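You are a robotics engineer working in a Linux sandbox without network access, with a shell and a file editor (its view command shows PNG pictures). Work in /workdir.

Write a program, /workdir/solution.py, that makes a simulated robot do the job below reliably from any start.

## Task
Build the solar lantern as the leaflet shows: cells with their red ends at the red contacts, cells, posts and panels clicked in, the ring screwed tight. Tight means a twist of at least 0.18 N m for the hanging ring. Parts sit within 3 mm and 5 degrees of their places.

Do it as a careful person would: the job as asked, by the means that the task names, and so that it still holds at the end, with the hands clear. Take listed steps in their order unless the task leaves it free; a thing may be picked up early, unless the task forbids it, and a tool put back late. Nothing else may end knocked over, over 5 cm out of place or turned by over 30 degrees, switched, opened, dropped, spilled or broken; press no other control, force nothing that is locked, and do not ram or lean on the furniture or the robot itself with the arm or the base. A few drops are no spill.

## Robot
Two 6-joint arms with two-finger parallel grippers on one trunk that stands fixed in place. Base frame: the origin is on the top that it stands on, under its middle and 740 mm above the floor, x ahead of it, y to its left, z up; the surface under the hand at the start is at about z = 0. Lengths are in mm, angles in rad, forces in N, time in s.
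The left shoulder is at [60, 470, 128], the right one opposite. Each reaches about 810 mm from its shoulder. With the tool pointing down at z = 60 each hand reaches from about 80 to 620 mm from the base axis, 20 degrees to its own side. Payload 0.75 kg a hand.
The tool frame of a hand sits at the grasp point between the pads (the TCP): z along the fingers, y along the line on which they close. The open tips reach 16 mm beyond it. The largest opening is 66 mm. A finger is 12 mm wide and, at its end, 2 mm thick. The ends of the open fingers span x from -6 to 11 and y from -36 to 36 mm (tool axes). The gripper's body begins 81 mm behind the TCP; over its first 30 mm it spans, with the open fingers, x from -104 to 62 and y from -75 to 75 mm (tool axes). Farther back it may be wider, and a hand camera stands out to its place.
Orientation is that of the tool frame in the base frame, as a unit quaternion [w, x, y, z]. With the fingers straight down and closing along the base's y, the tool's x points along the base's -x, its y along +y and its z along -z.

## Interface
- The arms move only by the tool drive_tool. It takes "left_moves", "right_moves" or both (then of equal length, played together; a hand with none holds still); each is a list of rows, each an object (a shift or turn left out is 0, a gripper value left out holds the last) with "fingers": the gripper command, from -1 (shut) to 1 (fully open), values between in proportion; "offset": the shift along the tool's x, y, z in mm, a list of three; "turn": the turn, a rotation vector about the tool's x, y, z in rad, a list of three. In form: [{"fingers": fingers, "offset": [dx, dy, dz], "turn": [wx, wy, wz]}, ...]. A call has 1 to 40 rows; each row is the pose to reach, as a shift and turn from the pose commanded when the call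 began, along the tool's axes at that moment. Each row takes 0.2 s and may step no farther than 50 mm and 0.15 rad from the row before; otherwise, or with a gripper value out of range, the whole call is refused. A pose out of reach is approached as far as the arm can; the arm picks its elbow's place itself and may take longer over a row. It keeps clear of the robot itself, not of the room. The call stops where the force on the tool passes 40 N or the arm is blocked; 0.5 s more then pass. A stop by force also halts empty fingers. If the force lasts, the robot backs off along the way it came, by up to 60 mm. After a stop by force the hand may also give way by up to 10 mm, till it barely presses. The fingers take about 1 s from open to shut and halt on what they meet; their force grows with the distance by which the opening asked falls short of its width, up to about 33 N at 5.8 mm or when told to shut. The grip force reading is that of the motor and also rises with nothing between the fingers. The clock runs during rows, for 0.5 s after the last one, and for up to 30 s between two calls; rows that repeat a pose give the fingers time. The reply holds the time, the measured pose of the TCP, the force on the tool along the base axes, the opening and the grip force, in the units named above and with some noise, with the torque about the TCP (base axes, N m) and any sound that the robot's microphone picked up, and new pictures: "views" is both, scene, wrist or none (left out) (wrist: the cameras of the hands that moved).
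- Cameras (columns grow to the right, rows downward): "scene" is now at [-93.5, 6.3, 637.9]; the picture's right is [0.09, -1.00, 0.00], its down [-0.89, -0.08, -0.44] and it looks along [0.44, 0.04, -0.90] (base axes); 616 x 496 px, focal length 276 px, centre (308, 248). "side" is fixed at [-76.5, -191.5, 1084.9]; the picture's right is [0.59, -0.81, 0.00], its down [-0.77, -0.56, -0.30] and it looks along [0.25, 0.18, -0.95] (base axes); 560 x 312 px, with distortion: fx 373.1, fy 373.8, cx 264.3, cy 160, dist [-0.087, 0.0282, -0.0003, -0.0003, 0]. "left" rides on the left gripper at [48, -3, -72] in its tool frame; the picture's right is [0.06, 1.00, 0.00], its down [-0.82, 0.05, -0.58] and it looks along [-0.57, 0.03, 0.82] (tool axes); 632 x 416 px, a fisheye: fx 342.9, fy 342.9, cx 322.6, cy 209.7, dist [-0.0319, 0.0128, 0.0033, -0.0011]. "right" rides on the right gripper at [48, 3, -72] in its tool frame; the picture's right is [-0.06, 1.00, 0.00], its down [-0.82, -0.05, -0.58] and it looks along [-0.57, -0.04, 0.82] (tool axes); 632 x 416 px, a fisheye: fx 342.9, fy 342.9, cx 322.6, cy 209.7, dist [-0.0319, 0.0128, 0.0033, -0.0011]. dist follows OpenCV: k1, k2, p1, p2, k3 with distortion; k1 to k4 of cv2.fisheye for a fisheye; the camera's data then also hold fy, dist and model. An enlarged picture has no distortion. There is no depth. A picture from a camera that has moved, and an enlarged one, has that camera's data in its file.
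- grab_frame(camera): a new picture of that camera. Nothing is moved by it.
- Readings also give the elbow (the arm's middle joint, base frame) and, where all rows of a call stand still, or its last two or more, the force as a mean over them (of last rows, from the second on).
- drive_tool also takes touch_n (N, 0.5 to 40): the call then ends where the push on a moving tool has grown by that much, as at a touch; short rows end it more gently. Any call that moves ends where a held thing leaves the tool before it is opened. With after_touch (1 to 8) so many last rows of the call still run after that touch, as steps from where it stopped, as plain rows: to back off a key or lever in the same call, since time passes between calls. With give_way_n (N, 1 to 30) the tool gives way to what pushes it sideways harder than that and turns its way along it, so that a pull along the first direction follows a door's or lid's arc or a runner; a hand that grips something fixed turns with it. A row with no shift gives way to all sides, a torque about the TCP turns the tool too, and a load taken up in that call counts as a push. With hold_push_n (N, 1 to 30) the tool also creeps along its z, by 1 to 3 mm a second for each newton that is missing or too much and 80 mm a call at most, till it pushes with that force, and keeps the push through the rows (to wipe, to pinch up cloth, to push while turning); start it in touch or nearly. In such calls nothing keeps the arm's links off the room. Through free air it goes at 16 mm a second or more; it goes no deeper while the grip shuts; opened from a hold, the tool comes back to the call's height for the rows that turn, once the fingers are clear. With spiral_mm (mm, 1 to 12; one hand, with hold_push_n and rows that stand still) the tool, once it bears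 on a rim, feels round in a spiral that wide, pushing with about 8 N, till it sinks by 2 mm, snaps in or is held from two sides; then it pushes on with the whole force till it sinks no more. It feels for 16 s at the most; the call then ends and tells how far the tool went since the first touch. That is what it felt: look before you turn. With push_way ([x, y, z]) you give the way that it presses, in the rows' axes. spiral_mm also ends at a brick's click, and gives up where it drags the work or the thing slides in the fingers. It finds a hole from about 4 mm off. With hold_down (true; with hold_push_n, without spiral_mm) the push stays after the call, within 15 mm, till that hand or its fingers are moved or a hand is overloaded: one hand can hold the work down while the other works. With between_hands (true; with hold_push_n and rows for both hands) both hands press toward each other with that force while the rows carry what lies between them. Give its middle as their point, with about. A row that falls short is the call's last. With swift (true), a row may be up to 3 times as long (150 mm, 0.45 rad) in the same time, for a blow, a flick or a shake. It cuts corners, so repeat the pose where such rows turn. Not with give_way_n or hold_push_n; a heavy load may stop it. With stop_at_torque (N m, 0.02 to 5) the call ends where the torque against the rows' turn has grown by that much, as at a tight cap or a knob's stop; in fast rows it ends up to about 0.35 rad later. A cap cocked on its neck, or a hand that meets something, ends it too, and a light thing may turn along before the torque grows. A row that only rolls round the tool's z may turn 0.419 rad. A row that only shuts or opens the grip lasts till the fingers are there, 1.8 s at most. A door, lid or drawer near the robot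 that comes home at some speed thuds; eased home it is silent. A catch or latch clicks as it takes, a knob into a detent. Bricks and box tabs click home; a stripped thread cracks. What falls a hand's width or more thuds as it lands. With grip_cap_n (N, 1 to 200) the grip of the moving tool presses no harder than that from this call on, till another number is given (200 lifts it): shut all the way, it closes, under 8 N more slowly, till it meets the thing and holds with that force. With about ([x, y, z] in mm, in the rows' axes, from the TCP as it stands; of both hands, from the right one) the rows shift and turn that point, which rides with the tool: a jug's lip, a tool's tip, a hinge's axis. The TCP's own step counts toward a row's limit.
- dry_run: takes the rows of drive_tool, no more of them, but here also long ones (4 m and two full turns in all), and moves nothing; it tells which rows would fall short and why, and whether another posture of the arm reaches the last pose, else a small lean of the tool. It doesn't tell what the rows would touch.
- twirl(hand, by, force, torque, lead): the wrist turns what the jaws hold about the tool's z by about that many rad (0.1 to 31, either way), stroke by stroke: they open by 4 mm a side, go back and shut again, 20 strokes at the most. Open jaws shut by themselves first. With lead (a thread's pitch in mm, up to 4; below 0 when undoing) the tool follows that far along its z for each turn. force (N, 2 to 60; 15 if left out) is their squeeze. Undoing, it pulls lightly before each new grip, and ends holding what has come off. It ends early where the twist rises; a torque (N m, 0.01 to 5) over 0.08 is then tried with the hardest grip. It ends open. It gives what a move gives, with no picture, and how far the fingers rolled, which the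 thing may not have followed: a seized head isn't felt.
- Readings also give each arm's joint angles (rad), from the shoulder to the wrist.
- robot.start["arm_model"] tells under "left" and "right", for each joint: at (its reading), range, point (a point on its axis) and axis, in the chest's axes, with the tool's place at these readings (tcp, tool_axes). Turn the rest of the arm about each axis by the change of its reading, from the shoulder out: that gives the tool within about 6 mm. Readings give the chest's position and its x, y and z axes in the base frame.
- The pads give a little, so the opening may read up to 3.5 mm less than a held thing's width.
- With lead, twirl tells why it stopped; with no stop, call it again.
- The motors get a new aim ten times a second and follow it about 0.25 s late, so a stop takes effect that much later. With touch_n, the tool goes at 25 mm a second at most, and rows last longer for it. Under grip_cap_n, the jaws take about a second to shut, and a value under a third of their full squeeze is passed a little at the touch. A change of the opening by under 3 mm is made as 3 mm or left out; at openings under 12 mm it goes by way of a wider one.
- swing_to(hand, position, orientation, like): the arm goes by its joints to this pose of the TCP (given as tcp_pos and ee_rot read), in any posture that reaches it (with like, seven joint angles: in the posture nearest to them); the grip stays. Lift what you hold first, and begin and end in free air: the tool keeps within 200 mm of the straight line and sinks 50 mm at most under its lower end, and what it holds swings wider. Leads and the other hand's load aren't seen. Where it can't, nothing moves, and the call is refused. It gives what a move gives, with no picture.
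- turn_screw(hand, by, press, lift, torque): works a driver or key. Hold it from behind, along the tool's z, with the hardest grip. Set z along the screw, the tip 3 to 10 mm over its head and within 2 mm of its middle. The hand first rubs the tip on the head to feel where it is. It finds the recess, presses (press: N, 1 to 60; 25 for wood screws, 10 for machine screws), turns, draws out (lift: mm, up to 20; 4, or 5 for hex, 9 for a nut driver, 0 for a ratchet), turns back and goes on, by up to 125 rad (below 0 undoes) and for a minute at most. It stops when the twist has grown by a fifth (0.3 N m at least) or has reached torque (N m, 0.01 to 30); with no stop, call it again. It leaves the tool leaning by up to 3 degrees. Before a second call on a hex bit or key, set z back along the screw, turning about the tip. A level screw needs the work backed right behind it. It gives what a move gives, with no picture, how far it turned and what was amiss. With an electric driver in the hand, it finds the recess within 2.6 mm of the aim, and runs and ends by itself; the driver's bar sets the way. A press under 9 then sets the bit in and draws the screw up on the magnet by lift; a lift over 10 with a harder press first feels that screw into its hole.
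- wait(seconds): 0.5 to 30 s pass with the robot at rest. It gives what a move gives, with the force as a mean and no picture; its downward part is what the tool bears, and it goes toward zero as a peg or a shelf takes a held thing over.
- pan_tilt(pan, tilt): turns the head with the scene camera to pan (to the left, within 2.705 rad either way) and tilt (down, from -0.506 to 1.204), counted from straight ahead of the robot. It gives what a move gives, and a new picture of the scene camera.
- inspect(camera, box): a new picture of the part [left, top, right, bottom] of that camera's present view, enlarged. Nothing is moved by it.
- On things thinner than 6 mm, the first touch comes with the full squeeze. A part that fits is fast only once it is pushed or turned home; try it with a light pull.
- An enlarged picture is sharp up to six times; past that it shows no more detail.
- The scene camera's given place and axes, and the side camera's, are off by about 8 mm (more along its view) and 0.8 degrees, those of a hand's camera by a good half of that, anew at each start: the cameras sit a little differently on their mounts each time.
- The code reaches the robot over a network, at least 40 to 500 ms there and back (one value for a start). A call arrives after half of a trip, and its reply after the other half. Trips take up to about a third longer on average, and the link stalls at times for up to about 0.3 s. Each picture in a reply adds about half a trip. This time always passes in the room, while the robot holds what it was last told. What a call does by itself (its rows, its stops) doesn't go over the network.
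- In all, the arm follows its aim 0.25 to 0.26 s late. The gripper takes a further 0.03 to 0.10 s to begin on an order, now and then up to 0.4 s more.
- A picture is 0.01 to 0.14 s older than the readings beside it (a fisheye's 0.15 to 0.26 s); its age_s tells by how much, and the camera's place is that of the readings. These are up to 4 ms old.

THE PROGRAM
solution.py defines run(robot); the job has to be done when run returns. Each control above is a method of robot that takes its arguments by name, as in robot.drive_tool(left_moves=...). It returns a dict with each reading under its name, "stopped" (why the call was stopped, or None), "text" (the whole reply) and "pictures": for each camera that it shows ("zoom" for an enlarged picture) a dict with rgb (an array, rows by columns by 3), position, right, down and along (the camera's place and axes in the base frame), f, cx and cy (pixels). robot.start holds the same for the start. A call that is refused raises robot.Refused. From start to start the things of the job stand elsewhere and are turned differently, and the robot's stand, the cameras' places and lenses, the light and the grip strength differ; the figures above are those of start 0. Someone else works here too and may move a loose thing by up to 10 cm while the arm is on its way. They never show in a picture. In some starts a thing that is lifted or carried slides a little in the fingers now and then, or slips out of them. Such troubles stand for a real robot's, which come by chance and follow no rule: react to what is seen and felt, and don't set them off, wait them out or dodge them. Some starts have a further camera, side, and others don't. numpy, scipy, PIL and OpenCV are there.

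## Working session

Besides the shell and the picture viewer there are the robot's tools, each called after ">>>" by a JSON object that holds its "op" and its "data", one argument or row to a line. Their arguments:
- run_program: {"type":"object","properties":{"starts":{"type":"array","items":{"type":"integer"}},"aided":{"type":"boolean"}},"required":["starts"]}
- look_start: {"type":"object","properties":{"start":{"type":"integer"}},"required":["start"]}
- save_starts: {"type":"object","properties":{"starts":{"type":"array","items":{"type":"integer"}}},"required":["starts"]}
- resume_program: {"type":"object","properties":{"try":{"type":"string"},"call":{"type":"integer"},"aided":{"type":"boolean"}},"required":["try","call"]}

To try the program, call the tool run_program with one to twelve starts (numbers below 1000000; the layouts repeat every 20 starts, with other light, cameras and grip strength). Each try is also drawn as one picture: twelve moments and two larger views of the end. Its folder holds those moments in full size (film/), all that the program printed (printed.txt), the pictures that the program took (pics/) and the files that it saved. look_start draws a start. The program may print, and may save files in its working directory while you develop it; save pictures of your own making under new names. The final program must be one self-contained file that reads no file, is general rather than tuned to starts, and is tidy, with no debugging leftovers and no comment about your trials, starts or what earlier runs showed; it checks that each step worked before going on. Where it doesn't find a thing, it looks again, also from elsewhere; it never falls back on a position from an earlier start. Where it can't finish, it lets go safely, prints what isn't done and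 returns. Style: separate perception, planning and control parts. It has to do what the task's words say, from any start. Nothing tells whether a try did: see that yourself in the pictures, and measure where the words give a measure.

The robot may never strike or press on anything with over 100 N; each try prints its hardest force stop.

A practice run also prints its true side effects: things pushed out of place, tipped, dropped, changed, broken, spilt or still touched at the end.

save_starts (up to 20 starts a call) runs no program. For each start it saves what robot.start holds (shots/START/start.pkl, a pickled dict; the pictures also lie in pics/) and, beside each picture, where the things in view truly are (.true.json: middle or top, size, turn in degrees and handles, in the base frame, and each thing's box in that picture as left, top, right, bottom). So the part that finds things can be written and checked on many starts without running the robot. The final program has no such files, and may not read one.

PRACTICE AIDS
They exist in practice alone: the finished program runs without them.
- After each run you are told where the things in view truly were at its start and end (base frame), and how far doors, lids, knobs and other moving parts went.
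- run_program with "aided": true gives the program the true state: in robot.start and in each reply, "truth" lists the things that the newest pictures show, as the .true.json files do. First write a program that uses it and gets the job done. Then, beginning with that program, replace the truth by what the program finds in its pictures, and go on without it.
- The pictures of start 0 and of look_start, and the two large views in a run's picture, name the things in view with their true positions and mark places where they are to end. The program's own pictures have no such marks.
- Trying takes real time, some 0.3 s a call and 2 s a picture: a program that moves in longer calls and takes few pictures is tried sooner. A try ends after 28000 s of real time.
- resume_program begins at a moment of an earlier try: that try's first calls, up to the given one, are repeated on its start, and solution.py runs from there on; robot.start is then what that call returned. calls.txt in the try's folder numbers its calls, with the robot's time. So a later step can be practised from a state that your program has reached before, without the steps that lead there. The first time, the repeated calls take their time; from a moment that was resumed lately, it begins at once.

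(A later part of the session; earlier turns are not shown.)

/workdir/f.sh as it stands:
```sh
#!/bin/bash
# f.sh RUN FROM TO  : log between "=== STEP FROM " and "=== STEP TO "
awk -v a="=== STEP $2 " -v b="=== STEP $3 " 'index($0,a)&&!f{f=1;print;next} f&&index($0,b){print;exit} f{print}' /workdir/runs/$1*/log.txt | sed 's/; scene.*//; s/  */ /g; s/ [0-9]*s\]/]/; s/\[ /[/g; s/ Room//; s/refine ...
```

>>> {"op": "run_program", "data": {
  "starts": [121,122,123,124,125,126,127,128,129,130,131,132],
  "aided": true
}}

```text
start 121: the program ran to its end; ended at 2222 s after 1175 calls; force stops 0; side effects: none; picture: runs/055_start121/film.png
truly, at the start (base frame, mm): lantern base middle [227.0, -4.0, 80.0], turned -77.0 degrees; lantern deck middle [105.0, -210.0, 22.0], turned -90.0 degrees; led column middle [255.0, -330.0, 36.0], turned -90.0 degrees; mirror cone middle [195.0, -330.0, 15.0], turned -90.0 degrees; wide frosted pane middle [201.0, 335.0, 50.0], turned -88.0 degrees; narrow frosted pane middle [205.0, 225.0, 50.0], turned -88.0 degrees; wide frosted pane middle [261.0, 337.0, 50.0], turned -88.0 degrees; narrow frosted pane middle [265.0, 227.0, 50.0], turned -88.0 degrees; lantern roof middle [230.0, -210.0, 20.0], turned -90.0 degrees; red seal middle [130.0, -330.0, 12.0], turned -90.0 degrees; lantern cell middle [39.0, 328.0, 20.0], turned -88.0 degrees; lantern cell middle [44.0, 218.0, 20.0], turned -88.0 degrees; corner post middle [118.0, 351.0, 55.0], turned -88.0 degrees; corner post middle [120.0, 301.0, 55.0], turned -88.0 degrees; corner post middle [122.0, 251.0, 55.0], turned -88.0 degrees; corner post middle [124.0, 202.0, 55.0], turned -88.0 degrees
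truly, at the end (base frame, mm): lantern base middle [196.0, 26.0, 80.0], turned -76.0 degrees; lantern deck middle [197.0, 25.0, 38.0], turned 104.0 degrees; led column middle [197.0, 26.0, 80.0], turned -165.0 degrees; mirror cone middle [197.0, 25.0, 115.0], turned 164.0 degrees; wide frosted pane middle [232.0, 34.0, 82.0], turned -76.0 degrees; narrow frosted pane middle [208.0, -19.0, 82.0], turned 14.0 degrees; wide frosted pane middle [163.0, 16.0, 82.0], turned -76.0 degrees; narrow frosted pane middle [186.0, 70.0, 82.0], turned 14.0 degrees; lantern roof middle [197.0, 25.0, 131.0], turned -75.0 degrees; red seal middle [198.0, 26.0, 146.0], turned 110.0 degrees; lantern cell middle [177.0, 21.0, 16.0], turned -76.0 degrees; lantern cell middle [218.0, 31.0, 15.0], turned -76.0 degrees; corner post middle [151.0, 61.0, 78.0], turned -76.0 degrees; corner post middle [221.0, 79.0, 78.0], turned -76.0 degrees; corner post middle [174.0, -28.0, 78.0], turned -165.0 degrees; corner post middle [243.0, -10.0, 78.0], turned 104.0 degrees
Step 6: the post slipped out of the fingers.
Step 7: the post slipped out of the fingers.
Step 15: the seal slipped out of the fingers.
Step 15: the seal doesn't enter.
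Step 16: the ring slipped out of the fingers.
Step 16: there is no way to take the ring to its seat.
Step 16: there is no way to take the ring to its seat.
Step 16: there is no way to take the ring to its seat.
Step 16: there is no way to take the ring to its seat.
Step 16: there is no way to take the ring to its seat.
Step 16: there is no way to take the ring to its seat.
Step 16: there is no way to take the ring to its seat.
Step 16: there is no way to take the ring to its seat.
Step 16: there is no way to take the ring to its seat.
done 15 unheard 0

start 122: the program ran to its end; ended at 1791 s after 1031 calls; force stops 3, the hardest at 52 N; side effects: ln nut is still touched; picture: runs/055_start122/film.png
truly, at the start (base frame, mm): lantern base middle [216.0, 5.0, 80.0], turned -110.0 degrees; lantern deck middle [105.0, -210.0, 22.0], turned -90.0 degrees; led column middle [255.0, -330.0, 36.0], turned -90.0 degrees; mirror cone middle [195.0, -330.0, 15.0], turned -90.0 degrees; wide frosted pane middle [194.0, 336.0, 50.0], turned -90.0 degrees; narrow frosted pane middle [195.0, 226.0, 50.0], turned -90.0 degrees; wide frosted pane middle [254.0, 337.0, 50.0], turned -90.0 degrees; narrow frosted pane middle [255.0, 227.0, 50.0], turned -90.0 degrees; lantern roof middle [230.0, -210.0, 20.0], turned -90.0 degrees; red seal middle [130.0, -330.0, 12.0], turned -90.0 degrees; lantern cell middle [33.0, 335.0, 20.0], turned -90.0 degrees; lantern cell middle [34.0, 225.0, 20.0], turned -90.0 degrees; corner post middle [113.0, 356.0, 55.0], turned -90.0 degrees; corner post middle [113.0, 306.0, 55.0], turned -90.0 degrees; corner post middle [114.0, 256.0, 55.0], turned -90.0 degrees; corner post middle [114.0, 206.0, 55.0], turned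 -90.0 degrees
truly, at the end (base frame, mm): lantern base middle [320.0, 427.0, 126.0], turned -65.0 degrees; lantern deck middle [312.0, 428.0, 85.0], turned -65.0 degrees; led column middle [321.0, 427.0, 126.0], turned 161.0 degrees; mirror cone middle [329.0, 426.0, 160.0], turned 121.0 degrees; wide frosted pane middle [354.0, 442.0, 121.0], turned -65.0 degrees; narrow frosted pane middle [341.0, 385.0, 122.0], turned 26.0 degrees; wide frosted pane middle [290.0, 411.0, 134.0], turned -65.0 degrees; narrow frosted pane middle [302.0, 468.0, 133.0], turned 26.0 degrees; lantern roof middle [332.0, 425.0, 175.0], turned -65.0 degrees; red seal middle [335.0, 425.0, 190.0], turned 125.0 degrees; lantern cell middle [289.0, 420.0, 66.0], turned -65.0 degrees; lantern cell middle [326.0, 438.0, 60.0], turned -65.0 degrees; corner post middle [269.0, 453.0, 136.0], turned -65.0 degrees; corner post middle [333.0, 484.0, 123.0], turned 26.0 degrees; corner post middle [308.0, 370.0, 125.0], turned -65.0 degrees; corner post middle [372.0, 401.0, 112.0], turned -65.0 degrees
Step 3: the deck slipped out of the fingers.
Step 4: the LED column slipped out of the fingers.
Step 16: the ring slipped out of the fingers.
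Step 16: there is no way to take the ring to its seat.
Step 16: the grip missed the ring.
Step 16: there is no free route.
Step 16: the ring slipped out of the fingers.
Step 16: the lantern is not where it was seen.
Step 16: the arm was stopped in row 9 (left hand): the force on the tool passed its limit at 52 N (the readings are from after the stop); the commanded pose is now the measured one.
Step 16: the lantern is not in sight.
Step 16: the lantern is not in sight.
Step 16: the arm was stopped in row 39 (left hand): the force on the tool passed its limit at 45 N (the readings are from after the stop); the commanded pose is now the measured one.
done 15 unheard 0

start 123: the program ran to its end; ended at 1833 s after 1134 calls; force stops 0; side effects: none; picture: runs/055_start123/film.png
truly, at the start (base frame, mm): lantern base middle [207.0, 27.0, 80.0], turned -92.0 degrees; lantern deck middle [105.0, -210.0, 22.0], turned -90.0 degrees; led column middle [255.0, -330.0, 36.0], turned -90.0 degrees; mirror cone middle [195.0, -330.0, 15.0], turned -90.0 degrees; wide frosted pane middle [208.0, 331.0, 50.0], turned -91.0 degrees; narrow frosted pane middle [207.0, 221.0, 50.0], turned -91.0 degrees; wide frosted pane middle [268.0, 330.0, 50.0], turned -91.0 degrees; narrow frosted pane middle [267.0, 220.0, 50.0], turned -91.0 degrees; lantern roof middle [230.0, -210.0, 20.0], turned -90.0 degrees; red seal middle [130.0, -330.0, 12.0], turned -90.0 degrees; lantern cell middle [47.0, 333.0, 20.0], turned -91.0 degrees; lantern cell middle [45.0, 223.0, 20.0], turned -91.0 degrees; corner post middle [127.0, 352.0, 55.0], turned -91.0 degrees; corner post middle [126.0, 302.0, 55.0], turned -91.0 degrees; corner post middle [126.0, 252.0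, 55.0], turned -91.0 degrees; corner post middle [125.0, 202.0, 55.0], turned -91.0 degrees
truly, at the end (base frame, mm): lantern base middle [207.0, 31.0, 80.0], turned -90.0 degrees; lantern deck middle [208.0, 31.0, 38.0], turned 90.0 degrees; led column middle [208.0, 31.0, 80.0], turned 90.0 degrees; mirror cone middle [209.0, 31.0, 115.0], turned 65.0 degrees; wide frosted pane middle [172.0, 31.0, 82.0], turned -90.0 degrees; narrow frosted pane middle [208.0, 77.0, 82.0], turned 0.0 degrees; wide frosted pane middle [244.0, 32.0, 82.0], turned -90.0 degrees; narrow frosted pane middle [208.0, -15.0, 82.0], turned 0.0 degrees; lantern roof middle [208.0, 31.0, 131.0], turned -90.0 degrees; red seal middle [209.0, 31.0, 146.0], turned -175.0 degrees; lantern cell middle [187.0, 31.0, 15.0], turned -91.0 degrees; lantern cell middle [229.0, 31.0, 16.0], turned -90.0 degrees; corner post middle [172.0, 77.0, 78.0], turned -90.0 degrees; corner post middle [244.0, 77.0, 78.0], turned -90.0 degrees; corner post middle [172.0, -15.0, 78.0], turned -90.0 degrees; corner post middle [244.0, -15.0, 78.0], turned -89.0 degrees
Step 2: the cell slipped out of the fingers.
Step 2: the grip missed the cell.
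Step 3: the deck is not where it was seen.
Step 15: the seal doesn't go home.
Step 15: the seal doesn't go home.
Step 15: the seal doesn't go home.
Step 16: the ring slipped out of the fingers.
Step 16: there is no way to take the ring to its seat.
Step 16: there is no way to take the ring to its seat.
Step 16: there is no way to take the ring to its seat.
Step 16: there is no way to take the ring to its seat.
Step 16: there is no way to take the ring to its seat.
Step 16: there is no way to take the ring to its seat.
Step 16: there is no way to take the ring to its seat.
Step 16: there is no way to take the ring to its seat.
Step 16: there is no way to take the ring to its seat.
done 15 unheard 0

start 124: the program ran to its end; ended at 2008 s after 1123 calls; force stops 0; side effects: none; picture: runs/055_start124/film.png
truly, at the start (base frame, mm): lantern base middle [201.0, -4.0, 80.0], turned -90.0 degrees; lantern deck middle [105.0, -210.0, 22.0], turned -90.0 degrees; led column middle [255.0, -330.0, 36.0], turned -90.0 degrees; mirror cone middle [195.0, -330.0, 15.0], turned -90.0 degrees; wide frosted pane middle [211.0, 337.0, 50.0], turned -88.0 degrees; narrow frosted pane middle [214.0, 227.0, 50.0], turned -88.0 degrees; wide frosted pane middle [271.0, 339.0, 50.0], turned -88.0 degrees; narrow frosted pane middle [274.0, 229.0, 50.0], turned -88.0 degrees; lantern roof middle [230.0, -210.0, 20.0], turned -90.0 degrees; red seal middle [130.0, -330.0, 12.0], turned -90.0 degrees; lantern cell middle [49.0, 332.0, 20.0], turned -88.0 degrees; lantern cell middle [53.0, 222.0, 20.0], turned -88.0 degrees; corner post middle [129.0, 355.0, 55.0], turned -88.0 degrees; corner post middle [130.0, 305.0, 55.0], turned -88.0 degrees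; corner post middle [132.0, 255.0, 55.0], turned -88.0 degrees; corner post middle [133.0, 205.0, 55.0], turned -88.0 degrees
truly, at the end (base frame, mm): lantern base middle [205.0, 29.0, 80.0], turned -89.0 degrees; lantern deck middle [206.0, 29.0, 38.0], turned -89.0 degrees; led column middle [205.0, 29.0, 80.0], turned 136.0 degrees; mirror cone middle [206.0, 29.0, 115.0], turned 125.0 degrees; wide frosted pane middle [242.0, 30.0, 82.0], turned -89.0 degrees; narrow frosted pane middle [206.0, -17.0, 82.0], turned -179.0 degrees; wide frosted pane middle [170.0, 29.0, 82.0], turned -88.0 degrees; narrow frosted pane middle [205.0, 75.0, 82.0], turned 1.0 degrees; lantern roof middle [206.0, 29.0, 131.0], turned -88.0 degrees; red seal middle [206.0, 29.0, 146.0], turned 64.0 degrees; lantern cell middle [185.0, 29.0, 16.0], turned -89.0 degrees; lantern cell middle [227.0, 30.0, 16.0], turned -89.0 degrees; corner post middle [169.0, 74.0, 78.0], turned -89.0 degrees; corner post middle [241.0, 76.0, 78.0], turned -89.0 degrees; corner post middle [171.0, -18.0, 78.0], turned -88.0 degrees; corner post middle [243.0, -16.0, 78.0], turned -88.0 degrees
Step 4: the LED column slipped out of the fingers.
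Step 6: the post slipped out of the fingers.
Step 16: the ring slipped out of the fingers.
Step 16: there is no way to take the ring to its seat.
Step 16: there is no way to take the ring to its seat.
Step 16: the arm was at the end of its reach.
Step 16: the ring is not seen in the fingers.
Step 16: the ring can't be fitted as it is held.
Step 16: the ring is not where it was seen.
Step 16: the ring can't be taken as planned.
Step 16: there is no way to take the ring to its seat.
Step 16: the arm was at the end of its reach.
done 15 unheard 0

start 125: the program ran to its end; ended at 1658 s after 710 calls; force stops 0; side effects: none; picture: runs/055_start125/film.png
truly, at the start (base frame, mm): lantern base middle [196.0, 21.0, 80.0], turned -101.0 degrees; lantern deck middle [105.0, -210.0, 22.0], turned -90.0 degrees; led column middle [255.0, -330.0, 36.0], turned -90.0 degrees; mirror cone middle [195.0, -330.0, 15.0], turned -90.0 degrees; wide frosted pane middle [220.0, 337.0, 50.0], turned -91.0 degrees; narrow frosted pane middle [218.0, 227.0, 50.0], turned -91.0 degrees; wide frosted pane middle [280.0, 336.0, 50.0], turned -91.0 degrees; narrow frosted pane middle [278.0, 226.0, 50.0], turned -91.0 degrees; lantern roof middle [230.0, -210.0, 20.0], turned -90.0 degrees; red seal middle [130.0, -330.0, 12.0], turned -90.0 degrees; lantern cell middle [58.0, 341.0, 20.0], turned -91.0 degrees; lantern cell middle [56.0, 231.0, 20.0], turned -91.0 degrees; corner post middle [139.0, 359.0, 55.0], turned -91.0 degrees; corner post middle [138.0, 309.0, 55.0], turned -91.0 degrees; corner post middle [137.0, 259.0, 55.0], turned -91.0 degrees; corner post middle [136.0, 209.0, 55.0], turned -91.0 degrees
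truly, at the end (base frame, mm): lantern base middle [197.0, 23.0, 80.0], turned -101.0 degrees; lantern deck middle [198.0, 23.0, 38.0], turned -101.0 degrees; led column middle [198.0, 23.0, 80.0], turned 79.0 degrees; mirror cone middle [198.0, 22.0, 115.0], turned 141.0 degrees; wide frosted pane middle [205.0, 318.0, 49.0], turned -87.0 degrees; narrow frosted pane middle [216.0, 208.0, 49.0], turned -87.0 degrees; wide frosted pane middle [266.0, 321.0, 50.0], turned -87.0 degrees; narrow frosted pane middle [271.0, 211.0, 49.0], turned -87.0 degrees; lantern roof middle [230.0, -210.0, 20.0], turned -90.0 degrees; red seal middle [130.0, -330.0, 12.0], turned -90.0 degrees; lantern cell middle [178.0, 26.0, 16.0], turned -101.0 degrees; lantern cell middle [219.0, 18.0, 15.0], turned -102.0 degrees; corner post middle [102.0, 418.0, 6.0], turned 133.0 degrees; corner post middle [131.0, 260.0, 52.0], turned -87.0 degrees; corner post middle [225.0, -29.0, 78.0], turned 78.0 degrees; corner post middle [65.0, -1.0, 6.0], turned -77.0 degrees
Step 2: the cell slipped out of the fingers.
Step 2: there is no way to take the cell to its seat.
Step 2: the arm was at the end of its reach.
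Step 2: there is no way to take the cell to its seat.
Step 2: there is no way to take the cell to its seat.
Step 2: a pose is out of reach.
Step 6: the post is not where it was seen.
Step 6: the post is not where it was seen.
Step 6: the post is not where it was seen.
Step 7: the post is not where it was seen.
Step 7: the post is not where it was seen.
Step 7: the post is not where it was seen.
Step 7: there is no way to take the post to its seat.
Step 7: the post is not where it was seen.
Step 7: the post is not where it was seen.
Step 7: the post is not where it was seen.
Step 7: the post is not where it was seen.
Step 7: the post is not where it was seen.
Step 7: the post is not where it was seen.
done 6 unheard 0

start 126: the program ran to its end; ended at 1294 s after 649 calls; force stops 0; side effects: none; picture: runs/055_start126/film.png
truly, at the start (base frame, mm): lantern base middle [217.0, 59.0, 80.0], turned -81.0 degrees; lantern deck middle [105.0, -210.0, 22.0], turned -90.0 degrees; led column middle [255.0, -330.0, 36.0], turned -90.0 degrees; mirror cone middle [195.0, -330.0, 15.0], turned -90.0 degrees; wide frosted pane middle [204.0, 338.0, 50.0], turned -90.0 degrees; narrow frosted pane middle [203.0, 228.0, 50.0], turned -90.0 degrees; wide frosted pane middle [264.0, 338.0, 50.0], turned -90.0 degrees; narrow frosted pane middle [263.0, 228.0, 50.0], turned -90.0 degrees; lantern roof middle [230.0, -210.0, 20.0], turned -90.0 degrees; red seal middle [130.0, -330.0, 12.0], turned -90.0 degrees; lantern cell middle [42.0, 338.0, 20.0], turned -90.0 degrees; lantern cell middle [42.0, 228.0, 20.0], turned -90.0 degrees; corner post middle [122.0, 358.0, 55.0], turned -90.0 degrees; corner post middle [122.0, 308.0, 55.0], turned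 -90.0 degrees; corner post middle [122.0, 258.0, 55.0], turned -90.0 degrees; corner post middle [122.0, 208.0, 55.0], turned -90.0 degrees
truly, at the end (base frame, mm): lantern base middle [199.0, 28.0, 80.0], turned -81.0 degrees; lantern deck middle [200.0, 27.0, 38.0], turned 99.0 degrees; led column middle [200.0, 28.0, 80.0], turned 99.0 degrees; mirror cone middle [200.0, 27.0, 115.0], turned 134.0 degrees; wide frosted pane middle [204.0, 338.0, 50.0], turned -90.0 degrees; narrow frosted pane middle [204.0, 228.0, 50.0], turned -90.0 degrees; wide frosted pane middle [264.0, 338.0, 50.0], turned -90.0 degrees; narrow frosted pane middle [264.0, 228.0, 50.0], turned -90.0 degrees; lantern roof middle [230.0, -210.0, 20.0], turned -90.0 degrees; red seal middle [130.0, -330.0, 12.0], turned -90.0 degrees; lantern cell middle [179.0, 24.0, 16.0], turned -80.0 degrees; lantern cell middle [221.0, 31.0, 16.0], turned -81.0 degrees; corner post middle [170.0, 351.0, 14.0], turned -105.0 degrees; corner post middle [228.0, 79.0, 78.0], turned -81.0 degrees; corner post middle [172.0, -24.0, 78.0], turned -81.0 degrees; corner post middle [243.0, -12.0, 78.0], turned -80.0 degrees
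Step 1: the cell slipped out of the fingers.
Step 9: the post slipped out of the fingers.
Step 9: the arm was at the end of its reach.
Step 9: the arm was at the end of its reach.
Step 9: there is no way to take the post to its seat.
Step 9: the arm was at the end of its reach.
Step 9: the post is not where it was seen.
Step 9: the arm was at the end of its reach.
Step 9: there is no way to take the post to its seat.
Step 9: the arm was at the end of its reach.
Step 9: there is no way to take the post to its seat.
done 8 unheard 0

start 127: the program ran to its end; ended at 1656 s after 988 calls; force stops 0; side effects: none; picture: runs/055_start127/film.png
truly, at the start (base frame, mm): lantern base middle [212.0, -13.0, 80.0], turned -73.0 degrees; lantern deck middle [105.0, -210.0, 22.0], turned -90.0 degrees; led column middle [255.0, -330.0, 36.0], turned -90.0 degrees; mirror cone middle [195.0, -330.0, 15.0], turned -90.0 degrees; wide frosted pane middle [206.0, 340.0, 50.0], turned -88.0 degrees; narrow frosted pane middle [211.0, 230.0, 50.0], turned -88.0 degrees; wide frosted pane middle [266.0, 343.0, 50.0], turned -88.0 degrees; narrow frosted pane middle [270.0, 233.0, 50.0], turned -88.0 degrees; lantern roof middle [230.0, -210.0, 20.0], turned -90.0 degrees; red seal middle [130.0, -330.0, 12.0], turned -90.0 degrees; lantern cell middle [45.0, 333.0, 20.0], turned -88.0 degrees; lantern cell middle [49.0, 223.0, 20.0], turned -88.0 degrees; corner post middle [124.0, 357.0, 55.0], turned -88.0 degrees; corner post middle [126.0, 307.0, 55.0], turned -88.0 degrees; corner post middle [128.0, 257.0, 55.0], turned -88.0 degrees; corner post middle [130.0, 207.0, 55.0], turned -88.0 degrees
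truly, at the end (base frame, mm): lantern base middle [208.0, 22.0, 80.0], turned -74.0 degrees; lantern deck middle [210.0, 23.0, 38.0], turned 106.0 degrees; led column middle [209.0, 23.0, 80.0], turned 60.0 degrees; mirror cone middle [210.0, 23.0, 115.0], turned 163.0 degrees; wide frosted pane middle [244.0, 33.0, 82.0], turned -75.0 degrees; narrow frosted pane middle [222.0, -21.0, 82.0], turned -165.0 degrees; wide frosted pane middle [175.0, 14.0, 82.0], turned -75.0 degrees; narrow frosted pane middle [197.0, 68.0, 82.0], turned 16.0 degrees; lantern roof middle [204.0, -81.0, 52.0], turned -80.0 degrees; red seal middle [130.0, -330.0, 12.0], turned -90.0 degrees; lantern cell middle [189.0, 17.0, 16.0], turned -74.0 degrees; lantern cell middle [230.0, 28.0, 16.0], turned -74.0 degrees; corner post middle [163.0, 58.0, 78.0], turned 106.0 degrees; corner post middle [232.0, 77.0, 78.0], turned -74.0 degrees; corner post middle [187.0, -31.0, 78.0], turned -74.0 degrees; corner post middle [257.0, -12.0, 78.0], turned -74.0 degrees
Step 2: the cell slipped out of the fingers.
Step 2: the grip missed the cell.
Step 2: the arm was at the end of its reach.
Step 9: the post slipped out of the fingers.
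Step 14: the roof slipped out of the fingers.
Step 14: the roof is not where it was seen.
Step 14: the roof is not where it was seen.
Step 14: the roof is not where it was seen.
Step 14: the roof is not where it was seen.
Step 14: the roof is not where it was seen.
Step 14: the roof is not where it was seen.
Step 14: the roof is not where it was seen.
Step 14: the roof is not where it was seen.
Step 14: the roof is not where it was seen.
done 13 unheard 0

start 128: the program ran to its end; ended at 1702 s after 967 calls; force stops 3, the hardest at 42 N; side effects: ln nut is still touched; ln deck does not stay where it was left; ln post3 does not stay where it was left; ln column does not stay where it was left; ln post1 does not stay where it was left; ln pane0 does not stay where it was left; picture: runs/055_start128/film.png
truly, at the start (base frame, mm): lantern base middle [219.0, 30.0, 80.0], turned -106.0 degrees; lantern deck middle [105.0, -210.0, 22.0], turned -90.0 degrees; led column middle [255.0, -330.0, 36.0], turned -90.0 degrees; mirror cone middle [195.0, -330.0, 15.0], turned -90.0 degrees; wide frosted pane middle [225.0, 343.0, 50.0], turned -89.0 degrees; narrow frosted pane middle [227.0, 233.0, 50.0], turned -89.0 degrees; wide frosted pane middle [285.0, 344.0, 50.0], turned -89.0 degrees; narrow frosted pane middle [287.0, 234.0, 50.0], turned -89.0 degrees; lantern roof middle [230.0, -210.0, 20.0], turned -90.0 degrees; red seal middle [130.0, -330.0, 12.0], turned -90.0 degrees; lantern cell middle [63.0, 339.0, 20.0], turned -89.0 degrees; lantern cell middle [66.0, 229.0, 20.0], turned -89.0 degrees; corner post middle [143.0, 361.0, 55.0], turned -89.0 degrees; corner post middle [144.0, 311.0, 55.0], turned -89.0 degrees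; corner post middle [145.0, 261.0, 55.0], turned -89.0 degrees; corner post middle [146.0, 211.0, 55.0], turned -89.0 degrees
truly, at the end (base frame, mm): lantern base middle [253.0, 455.0, 174.0], turned 68.0 degrees; lantern deck middle [219.0, 466.0, 153.0], turned 68.0 degrees; led column middle [253.0, 455.0, 174.0], turned -112.0 degrees; mirror cone middle [281.0, 446.0, 192.0], turned -109.0 degrees; wide frosted pane middle [238.0, 464.0, 205.0], turned 68.0 degrees; narrow frosted pane middle [271.0, 497.0, 170.0], turned 146.0 degrees; wide frosted pane middle [270.0, 445.0, 144.0], turned 68.0 degrees; narrow frosted pane middle [237.0, 412.0, 180.0], turned 147.0 degrees; lantern roof middle [294.0, 441.0, 201.0], turned 68.0 degrees; red seal middle [306.0, 437.0, 209.0], turned -107.0 degrees; lantern cell middle [209.0, 467.0, 123.0], turned 68.0 degrees; lantern cell middle [190.0, 479.0, 159.0], turned 68.0 degrees; corner post middle [250.0, 403.0, 148.0], turned 68.0 degrees; corner post middle [217.0, 424.0, 209.0], turned 68.0 degrees; corner post middle [284.0, 488.0, 138.0], turned 147.0 degrees; corner post middle [252.0, 508.0, 199.0], turned 68.0 degrees
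Step 1: the lantern is not where it was seen.
Step 6: the post slipped out of the fingers.
Step 9: the post slipped out of the fingers.
Step 16: the ring slipped out of the fingers.
Step 16: the ring is not seen in the fingers.
Step 16: the ring slipped out of the fingers.
Step 16: the lantern is not where it was seen.
Step 16: the lantern is not in sight.
Step 16: the lantern is not in sight.
Step 16: the arm was stopped in row 39 (left hand): the force on the tool passed its limit at 42 N (the readings are from after the stop); the commanded pose is now the measured one.
Step 16: the lantern is not in sight.
Step 16: the lantern is not in sight.
Step 16: the arm was stopped in row 40 (left hand): the force on the tool passed its limit at 41 N (the readings are from after the stop); the commanded pose is now the measured one.
done 15 unheard 0

start 129: the program ran to its end; ended at 2364 s after 1406 calls; force stops 1, the hardest at 40 N; side effects: none; picture: runs/055_start129/film.png
truly, at the start (base frame, mm): lantern base middle [212.0, -13.0, 80.0], turned -76.0 degrees; lantern deck middle [105.0, -210.0, 22.0], turned -90.0 degrees; led column middle [255.0, -330.0, 36.0], turned -90.0 degrees; mirror cone middle [195.0, -330.0, 15.0], turned -90.0 degrees; wide frosted pane middle [211.0, 338.0, 50.0], turned -86.0 degrees; narrow frosted pane middle [219.0, 228.0, 50.0], turned -86.0 degrees; wide frosted pane middle [271.0, 342.0, 50.0], turned -86.0 degrees; narrow frosted pane middle [279.0, 233.0, 50.0], turned -86.0 degrees; lantern roof middle [230.0, -210.0, 20.0], turned -90.0 degrees; red seal middle [130.0, -330.0, 12.0], turned -90.0 degrees; lantern cell middle [50.0, 327.0, 20.0], turned -86.0 degrees; lantern cell middle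 [58.0, 217.0, 20.0], turned -86.0 degrees; corner post middle [129.0, 352.0, 55.0], turned -86.0 degrees; corner post middle [132.0, 302.0, 55.0], turned -86.0 degrees; corner post middle [136.0, 252.0, 55.0], turned -86.0 degrees; corner post middle [139.0, 203.0, 55.0], turned -86.0 degrees
truly, at the end (base frame, mm): lantern base middle [206.0, 28.0, 80.0], turned -81.0 degrees; lantern deck middle [207.0, 29.0, 38.0], turned 100.0 degrees; led column middle [207.0, 29.0, 80.0], turned 101.0 degrees; mirror cone middle [207.0, 29.0, 115.0], turned 75.0 degrees; wide frosted pane middle [243.0, 35.0, 81.0], turned -80.0 degrees; narrow frosted pane middle [215.0, -16.0, 81.0], turned 10.0 degrees; wide frosted pane middle [172.0, 22.0, 81.0], turned -80.0 degrees; narrow frosted pane middle [199.0, 74.0, 81.0], turned 9.0 degrees; lantern roof middle [208.0, 29.0, 130.0], turned -80.0 degrees; red seal middle [207.0, 29.0, 146.0], turned 73.0 degrees; lantern cell middle [187.0, 25.0, 15.0], turned -80.0 degrees; lantern cell middle [228.0, 32.0, 15.0], turned -81.0 degrees; corner post middle [164.0, 68.0, 78.0], turned -80.0 degrees; corner post middle [235.0, 80.0, 78.0], turned -80.0 degrees; corner post middle [180.0, -23.0, 77.0], turned 10.0 degrees; corner post middle [251.0, -10.0, 78.0], turned -80.0 degrees
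Step 1: the left arm's sightings don't agree.
Step 2: the cell slipped out of the fingers.
Step 7: the post slipped out of the fingers.
Step 7: the post is not where it was seen.
Step 14: the roof slipped out of the fingers.
Step 16: the ring slipped out of the fingers.
Step 16: the grip missed the ring.
Step 16: the arm was stopped in row 6 (right hand): the force on the tool passed its limit at 40 N (the readings are from after the stop); the commanded pose is now the measured one.
done 18 unheard 0

start 130: the program ran to its end; ended at 2541 s after 1351 calls; force stops 0; side effects: none; picture: runs/055_start130/film.png
truly, at the start (base frame, mm): lantern base middle [219.0, 53.0, 80.0], turned -53.0 degrees; lantern deck middle [105.0, -210.0, 22.0], turned -90.0 degrees; led column middle [255.0, -330.0, 36.0], turned -90.0 degrees; mirror cone middle [195.0, -330.0, 15.0], turned -90.0 degrees; wide frosted pane middle [224.0, 339.0, 50.0], turned -90.0 degrees; narrow frosted pane middle [224.0, 229.0, 50.0], turned -90.0 degrees; wide frosted pane middle [284.0, 339.0, 50.0], turned -90.0 degrees; narrow frosted pane middle [284.0, 229.0, 50.0], turned -90.0 degrees; lantern roof middle [230.0, -210.0, 20.0], turned -90.0 degrees; red seal middle [130.0, -330.0, 12.0], turned -90.0 degrees; lantern cell middle [62.0, 338.0, 20.0], turned -90.0 degrees; lantern cell middle [63.0, 228.0, 20.0], turned -90.0 degrees; corner post middle [142.0, 358.0, 55.0], turned -90.0 degrees; corner post middle [142.0, 308.0, 55.0], turned -90.0 degrees; corner post middle [143.0, 258.0, 55.0], turned -90.0 degrees; corner post middle [143.0, 208.0, 55.0], turned -90.0 degrees
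truly, at the end (base frame, mm): lantern base middle [210.0, 22.0, 80.0], turned -57.0 degrees; lantern deck middle [211.0, 23.0, 38.0], turned 123.0 degrees; led column middle [211.0, 23.0, 80.0], turned 168.0 degrees; mirror cone middle [211.0, 23.0, 115.0], turned 126.0 degrees; wide frosted pane middle [242.0, 43.0, 81.0], turned -57.0 degrees; narrow frosted pane middle [186.0, 62.0, 81.0], turned -147.0 degrees; wide frosted pane middle [181.0, 4.0, 81.0], turned -57.0 degrees; narrow frosted pane middle [237.0, -15.0, 81.0], turned -147.0 degrees; lantern roof middle [211.0, 23.0, 130.0], turned -57.0 degrees; red seal middle [211.0, 22.0, 146.0], turned 147.0 degrees; lantern cell middle [193.0, 11.0, 16.0], turned -57.0 degrees; lantern cell middle [229.0, 34.0, 16.0], turned -57.0 degrees; corner post middle [156.0, 43.0, 77.0], turned 123.0 degrees; corner post middle [216.0, 81.0, 78.0], turned -57.0 degrees; corner post middle [206.0, -35.0, 77.0], turned -148.0 degrees; corner post middle [266.0, 4.0, 78.0], turned -57.0 degrees
Step 8: the post slipped out of the fingers.
Step 9: the post slipped out of the fingers.
Step 14: the roof slipped out of the fingers.
Step 14: the roof slipped out of the fingers.
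Step 15: the seal slipped out of the fingers.
Step 16: the ring slipped out of the fingers.
done 18 unheard 1

start 131: the program ran to its end; ended at 1365 s after 688 calls; force stops 0; side effects: none; picture: runs/055_start131/film.png
truly, at the start (base frame, mm): lantern base middle [214.0, -15.0, 80.0], turned -100.0 degrees; lantern deck middle [105.0, -210.0, 22.0], turned -90.0 degrees; led column middle [255.0, -330.0, 36.0], turned -90.0 degrees; mirror cone middle [195.0, -330.0, 15.0], turned -90.0 degrees; wide frosted pane middle [223.0, 336.0, 50.0], turned -86.0 degrees; narrow frosted pane middle [230.0, 226.0, 50.0], turned -86.0 degrees; wide frosted pane middle [282.0, 339.0, 50.0], turned -86.0 degrees; narrow frosted pane middle [289.0, 230.0, 50.0], turned -86.0 degrees; lantern roof middle [230.0, -210.0, 20.0], turned -90.0 degrees; red seal middle [130.0, -330.0, 12.0], turned -90.0 degrees; lantern cell middle [62.0, 325.0, 20.0], turned -86.0 degrees; lantern cell middle [69.0, 216.0, 20.0], turned -86.0 degrees; corner post middle [140.0, 350.0, 55.0], turned -86.0 degrees; corner post middle [143.0, 300.0, 55.0], turned -86.0 degrees; corner post middle [146.0, 251.0, 55.0], turned -86.0 degrees; corner post middle [150.0, 201.0, 55.0], turned -86.0 degrees
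truly, at the end (base frame, mm): lantern base middle [202.0, 26.0, 80.0], turned -100.0 degrees; lantern deck middle [105.0, -210.0, 22.0], turned -90.0 degrees; led column middle [255.0, -330.0, 36.0], turned -90.0 degrees; mirror cone middle [195.0, -330.0, 15.0], turned -90.0 degrees; wide frosted pane middle [223.0, 336.0, 50.0], turned -86.0 degrees; narrow frosted pane middle [230.0, 226.0, 50.0], turned -86.0 degrees; wide frosted pane middle [283.0, 339.0, 50.0], turned -86.0 degrees; narrow frosted pane middle [289.0, 230.0, 50.0], turned -86.0 degrees; lantern roof middle [230.0, -210.0, 20.0], turned -90.0 degrees; red seal middle [130.0, -330.0, 12.0], turned -90.0 degrees; lantern cell middle [-29.0, -31.0, 9.0], turned -9.0 degrees; lantern cell middle [224.0, 22.0, 16.0], turned -100.0 degrees; corner post middle [140.0, 350.0, 55.0], turned -86.0 degrees; corner post middle [143.0, 301.0, 55.0], turned -86.0 degrees; corner post middle [146.0, 251.0, 55.0], turned -86.0 degrees; corner post middle [150.0, 201.0, 55.0], turned -86.0 degrees
Step 2: the cell slipped out of the fingers.
Step 2: no cell is to be found.
Step 2: no cell is to be found.
Step 2: no cell is to be found.
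Step 2: no cell is to be found.
Step 2: no cell is to be found.
Step 2: no cell is to be found.
Step 2: no cell is to be found.
Step 2: no cell is to be found.
Step 2: no cell is to be found.
done 1 unheard 0

start 132: the program ran to its end; ended at 2273 s after 1390 calls; force stops 0; side effects: none; picture: runs/055_start132/film.png
truly, at the start (base frame, mm): lantern base middle [235.0, 43.0, 80.0], turned -105.0 degrees; lantern deck middle [105.0, -210.0, 22.0], turned -90.0 degrees; led column middle [255.0, -330.0, 36.0], turned -90.0 degrees; mirror cone middle [195.0, -330.0, 15.0], turned -90.0 degrees; wide frosted pane middle [198.0, 338.0, 50.0], turned -89.0 degrees; narrow frosted pane middle [199.0, 228.0, 50.0], turned -89.0 degrees; wide frosted pane middle [258.0, 339.0, 50.0], turned -89.0 degrees; narrow frosted pane middle [259.0, 229.0, 50.0], turned -89.0 degrees; lantern roof middle [230.0, -210.0, 20.0], turned -90.0 degrees; red seal middle [130.0, -330.0, 12.0], turned -90.0 degrees; lantern cell middle [36.0, 336.0, 20.0], turned -89.0 degrees; lantern cell middle [38.0, 226.0, 20.0], turned -89.0 degrees; corner post middle [116.0, 357.0, 55.0], turned -89.0 degrees; corner post middle [117.0, 307.0, 55.0], turned -89.0 degrees; corner post middle [118.0, 257.0, 55.0], turned -89.0 degrees; corner post middle [118.0, 207.0, 55.0], turned -89.0 degrees
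truly, at the end (base frame, mm): lantern base middle [214.0, 40.0, 80.0], turned -92.0 degrees; lantern deck middle [215.0, 40.0, 38.0], turned -92.0 degrees; led column middle [215.0, 40.0, 80.0], turned 179.0 degrees; mirror cone middle [215.0, 40.0, 115.0], turned -149.0 degrees; wide frosted pane middle [250.0, 40.0, 81.0], turned -92.0 degrees; narrow frosted pane middle [213.0, -6.0, 81.0], turned 179.0 degrees; wide frosted pane middle [179.0, 42.0, 81.0], turned -91.0 degrees; narrow frosted pane middle [216.0, 86.0, 81.0], turned -2.0 degrees; lantern roof middle [215.0, 40.0, 130.0], turned -93.0 degrees; red seal middle [215.0, 39.0, 146.0], turned 149.0 degrees; lantern cell middle [194.0, 40.0, 16.0], turned -91.0 degrees; lantern cell middle [236.0, 39.0, 15.0], turned -92.0 degrees; corner post middle [180.0, 87.0, 78.0], turned -92.0 degrees; corner post middle [252.0, 85.0, 78.0], turned -92.0 degrees; corner post middle [178.0, -5.0, 78.0], turned -92.0 degrees; corner post middle [250.0, -7.0, 78.0], turned -92.0 degrees
Step 5: the mirror cone slipped out of the fingers.
Step 9: the post slipped out of the fingers.
Step 12: the narrow pane has slid in the fingers.
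Step 16: the ring slipped out of the fingers.
Step 16: the grip missed the ring.
Step 16: there is no way to take the ring to its seat.
Step 16: the grip missed the ring.
Step 16: there is no way to take the ring to its seat.
Step 16: the ring is not seen in the fingers.
Step 17: the solar panel slipped out of the fingers.
Step 18: the solar panel is not where it was seen.
done 18 unheard 0
```

```bash
cd /workdir; W=190 ./f.sh 055_start128 15 99 | grep -v "> \|finger\|confirm" | head -90
```

```text
[816] === STEP 15 call 816 real 1415 setbacks 0
[817] < travel (77.2,-313.9,101.6 y-90.4 l165.0) miss [-0.11 -2.24 -0.56][-0.31 0.06 0.11] F[2.4 5.7 0.4] w47.1
[821] < locate 0.80 
[823] < slide (77.1,-319.5,77.4 y-89.8 l164.9) miss [0.63 -0.44 -0.35][-0.27 0.04 0.13] F[-1. -0.1 2.7] w19.8
[824] < slide (77.0,-324.7,58.1 y-89.8 l164.9) miss [-0.5 -0.2 0.06][0.15 -0.14 0.04] F[1.9 1.3 2.9] w19.8
[826] < slide (76.5,-325.0,83.0 y-89.9 l165.0) miss [0.16 -0.39 -0.63][-0.03 -0.01 0.14] F[0.8 0.2 -4.2] w6.8
[830] < travel (110.6,-74.4,60.2 y-97.3 l165.0) miss [-0.22 0.56 0.75][0.19 -0.09 -0.25] F[-1.2 -9. 0.4] w6.8 load(127.0,-65.0,10.0 y6.5 l0.3)
[831] < slide (110.6,-74.4,53.2 y-97.3 l165.0) miss [-0.44 -0.26 0.55][0.25 -0.02 0.04] F[-0.2 0.9 2.7] w6.8 load(127.8,-65.1,2.8 y6.8 l0.4)
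[832] < slide (110.6,-74.4,47.2 y-97.3 l165.0) miss [-0.36 -0.17 2.85][0.26 -0.03 0.03] F[-0.1 1.9 9.8] w6.8 load(127.7,-65.0,-1.0 y6.8 l0.4)
[833] < relax F[-1.1 -2.3 -1.7] w6.8 load(128.0,-65.1,-0.8 y6.8 l0.3)
[835] < slide (112.1,-64.7,88.9 y-97.2 l165.2) miss [0.49 -0. 1.13][0.07 -0.12 0.03] F[0.7 -0.3 -4.2] w19.8
[837] < travel (340.0,-422.9,240.0 y-170.5 l180.0) miss [0.07 1.03 -1.68][-0.1 0.47 -0.11] F[5.7 0.6 2.6] w32.9
[838] < travel (109.6,-80.2,85.0 y82.7 l180.0) miss [-0.73 -0.91 -2.28][0.13 0.12 -0.1 ] F[-0.7 -1.6 1.8] w27.9
[842] < locate 1.06 
[844] < slide (108.9,-80.6,59.3 y82.6 l179.8) miss [1.09 -0.45 0.92][0.03 -0.13 -0.01] F[0.4 -1.1 3.8] w20.1
[845] < slide (108.9,-80.7,39.3 y82.6 l179.8) miss [0.89 -0.22 0.31][-0.3 -0.15 -0.03] F[0.3 -1. 2.2] w20.1
[847] < slide (109.0,-80.0,63.1 y82.5 l179.8) miss [-0.24 0.43 0.02][0.08 -0.01 -0.01] F[-0.2 -1.9 -3.6] w3.7 load(127.2,-65.8,22.0 y-173.4 l0.4)
[850] < fetch left 
[851] CALL drive_tool None ['heard: thud']
[851] DROP ring row 16 (138.1,-33.3,160.8 y136.5 l5.1)
[852] === STEP 15r1 call 852
[854] < travel (340.0,423.1,240.0 y170.5 l180.0) miss [0.23 0.2 -1.8 ][-0.07 0.18 -0.19] F[6.1 -1.9 3.2] w0.0
[859] found 1 of 1 [293, 294, 295, 296] ring(161.2,-39.5,16.6 y19.6 l103.9)
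[860] LANDED [] seen ['(161.2,-39.5,16.6 y19.6 l103.9)']
[860] === STEP 15 call 860 real 1584 setbacks 1
[865] < locate 2.17 
[868] < travel (198.8,-110.8,39.4 y-60.4 l120.9) miss [-0.89 0.17 0.08][-0.04 0.45 0.04] F[0.1 0.7 3.7] w65.7
[872] < locate 1.06 
[874] < slide (193.1,-89.8,27.4 y-62.1 l121.3) miss [-1.18 -1.18 0.08][0.17 -0.09 -0.06] F[-1.6 -4.2 3.8] w19.5
[875] < slide (188.6,-73.3,17.1 y-62.1 l121.3) miss [1.23 0.95 3.94][0.58 0.15 -0.31] F[-2.5 -6.2 8. ] w19.8
[876] < slide (188.6,-73.3,17.1 y-62.1 l121.3) miss [1.12 1.26 3.85][0.65 0.02 -0.24] F[-0.9 -4.1 9.4] w19.5
[877] < slide (188.6,-73.3,17.1 y-62.1 l121.3) miss [1.12 1.46 3.65][0.63 0.04 -0.27] F[-0.6 -3.9 8. ] w19.5
[879] < slide (186.3,-71.4,44.8 y-60.7 l120.9) miss [-0.99 -0.72 -0.13][-0.17 -0.33 0.64] F[-1.5 -1.2 -5.7] w7.8 load(77.4,-27.2,36.9 y-55.8 l103.3)
[882] === STEP 15r2 call 882
[883] < travel (340.0,-422.9,240.0 y-170.5 l180.0) miss [1.07 -0.87 0.77][-0.19 -0.28 0.03] F[0.6 0.6 -4. ] w7.8
[884] === STEP 15 call 884 real 1711 setbacks 2
[886] < travel (183.0,31.6,209.4 y40.6 l135.6) miss [-1.89 1.79 0.94][0.37 -0.01 0.78] F[0.8 10.2 0.5] w7.8 load(-1.7,-2.3,171.8 y55.7 l0.8)
[892] R [306, 307] roof 0.90/263, base 0.77/284, seal 0.00/0, ring 0.50/77 ; base 0.1 -1.2 -0.5 |0.2 -0.0 0.2
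[893] < slide (182.3,26.6,211.1 y46.4 l139.3) miss [0.68 0.69 1.45][0.14 -0.06 -0.07] F[-0.3 0.6 -5.1] w7.8 load(-0.1,0.7,173.2 y54.8 l1.7)
[894] < slide (182.3,26.6,211.1 y46.4 l139.3) miss [0.12 0.99 0.24][0.33 -0.12 0.3 ] F[0.4 10.5 1.4] w7.8 load(-0.5,0.1,172.0 y55.2 l1.9)
[895] < slide (182.3,26.6,211.1 y46.4 l139.3) miss [-0.13 1.1 -4.2 ][-0.34 0.2 0.08] F[-1. -8.5 -2.2] w7.8 load(0.0,-0.3,167.5 y55.0 l1.3)
[896] < dip (182.5,28.2,200.2 y47.1 l140.2) 7 miss [0.18 -0.56 7.23]  F[-0.3 -0.9 -4.9] w7.8 load(0.5,0.4,168.0 y54.8 l1.1)
[899] R [308, 309] roof 0.86/278, base 0.70/278, seal 0.23/10, ring 1.00/4 ; base -0.2 0.4 -0.5 |0.2 0.0 0.0
[900] < dip (182.9,28.3,200.1 y47.1 l140.2) 3.50 miss [0.04 1.64 2.48]  F[0.4 -5.7 -0.1] w7.8 load(-1.6,-0.3,163.3 y55.3 l0.7)
[901] < dip (182.9,28.3,200.1 y47.1 l140.2) -4.50 miss [-0.43 1.8 -3.05]  F[-1.5 -7.3 2.8] w7.8 load(-1.6,-0.8,157.8 y55.0 l0.3)
[901] < enter True 
[902] < slide (182.9,28.3,190.3 y47.1 l140.2) miss [-0.2 1.67 6.59][0.9 -0.43 0.64] F[1.2 8.8 4. ] w7.8 load(-2.4,-0.5,157.8 y55.5 l1.3)
[903] < relax F[0.8 2.3 0.2] w7.8 load(-2.7,-0.2,158.3 y55.6 l1.4)
[906] R [310, 311] roof 0.86/270, base 0.77/304, seal 0.00/0, ring 1.00/6 ; base 0.1 0.3 -0.4 |0.2 -0.0 -0.0
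[906] < lower False 
[907] < slide (183.1,28.2,190.4 y47.1 l140.2) miss [-0.08 1.89 6.22][0.92 -0.57 0.54] F[-0.6 -1.6 8.1] w7.8 load(-2.7,-0.4,157.4 y55.4 l1.3)
[908] < relax F[-0.5 1.1 -0.8] w7.8 load(-3.7,-0.9,157.4 y55.5 l1.5)
[911] R [312, 313] roof 0.87/272, base 0.75/295, seal 0.00/0, ring 1.00/6 ; base -0.1 -0.3 -0.4 |0.2 -0.0 -0.0
[911] < lower True 
[911] < insert (0.0,-0.0,154.0 y54.9 l0.4) 
[912] < press 4 7.83 F[-0.7 -6.3 4.6] w7.8 load(-3.7,-0.7,157.1 y55.5 l1.5)
[913] CALL drive_tool stopped in row 8 (right hand): the held thing left the tool; the commanded pose is now the measured one ['stopped in row 8 (right hand): the held thing left the tool; t
[913] === STEP 15r3 call 913
[916] < travel (340.0,-422.9,240.0 y-170.5 l180.0) miss [0.17 -1.39 -0.32][-0.29 -0.12 0.12] F[6.4 2.1 2.1] w0.0
[921] found 1 of 1 [315, 316, 317, 318] ring(287.5,30.8,130.0 y64.1 l1.2)
[921] === STEP 15 call 921 real 1808 setbacks 3
[926] < locate 33.95 
[927] < travel (266.3,27.5,241.4 y60.1 l179.8) miss [-0.85 1.71 0.59][-0.06 0.34 0.28] F[3. -6.8 4.8] w66.0
[931] < locate 0.57 
[933] < slide (266.0,27.5,216.1 y60.2 l179.9) miss [-1.24 0.2 0.34][0.05 0.1 -0.42] F[6.7 -13.6 4. ] w19.8
[934] < slide (266.0,27.4,196.1 y60.2 l179.9) miss [-0.61 0.58 0.56][-0.07 0.01 -0.11] F[6.2 -14.2 2.6] w19.8
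[936] < slide (265.8,27.8,221.7 y60.1 l179.7) miss [-0.83 1.33 -9.45][1.11 0.52 -0.01] F[-6.1 13.8 -13.1] w4.0 load(1.8,-0.6,170.7 y-147.1 l1.2)
[939] < fetch left 
[941] < travel (266.3,29.6,211.8 y-78.1 l179.6) miss [-0.6 2.16 -8.24][1.3 0.41 -0.02] F[-4.5 11.8 -11.2] w4.0 load(-0.6,-3.1,162.6 y75.1 l1.7)
[947] R [327, 328] roof 0.11/50, base 0.03/10, seal 0.14/21, ring 0.87/163 ; base -1.2 -1.7 -0.3 |-0.0 -0.1 2.0
[947] R [329, 330] roof 0.10/44, base 0.05/14, seal 0.15/22, ring 0.87/167 ; base -1.3 -1.6 -0.2 |0.0 -0.0 2.1
[947] ! size_up the lantern is not where it was seen
[947] ! enter the lantern is not where it was seen
[947] ! insert the lantern is not where it was seen
[947] ! install the lantern is not where it was seen
[947] === STEP 15r4 call 947
[948] < slide (265.8,31.4,213.6 y-78.1 l178.6) miss [-1.4 1.54 -6.83][0.88 0.54 -0.02] F[-5.1 9.7 -10.9] w4.0 load(0.2,-6.2,165.4 y76.1 l1.7)
[949] < travel (340.0,423.1,240.0 y170.5 l180.0) miss [0.56 0.6 -5.83][0.19 1.05 -0.07] F[8. -2.4 -3.7] w4.0
[951] ! find_lantern the lantern is not in sight
[951] ! recover the lantern is not in sight
[951] === STEP 15r5 call 951
[953] ! find_lantern the lantern is not in sight
[953] ! recover the lantern is not in sight
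[953] === STEP 15r6 call 953
[953] < resting_place (90.0,-80.0,0.0 y93.1 l0.0) 
[954] CALL drive_tool stopped in row 39 (left hand): the force on the tool passed its limit at 42 N (the readings are from after the stop); the commanded pose is now the measured one ['stops
[954] ! travel the arm was stopped in row 39 (left hand): the force on the tool passed its limit at 42 N (the readings are from after the stop); the commanded pose is now the measured one
[954] ! carry the arm was stopped in row 39 (left hand): the force on the tool passed its limit at 42 N (the readings are from after the stop); the commanded pose is now the measured one
[954] ! put_away the arm was stopped in row 39 (left hand): the force on the tool passed its limit at 42 N (the readings are from after the stop); the commanded pose is now the measured one
[954] ! recover the arm was stopped in row 39 (left hand): the force on the tool passed its limit at 42 N (the readings are from after the stop); the commanded pose is now the measured one
```

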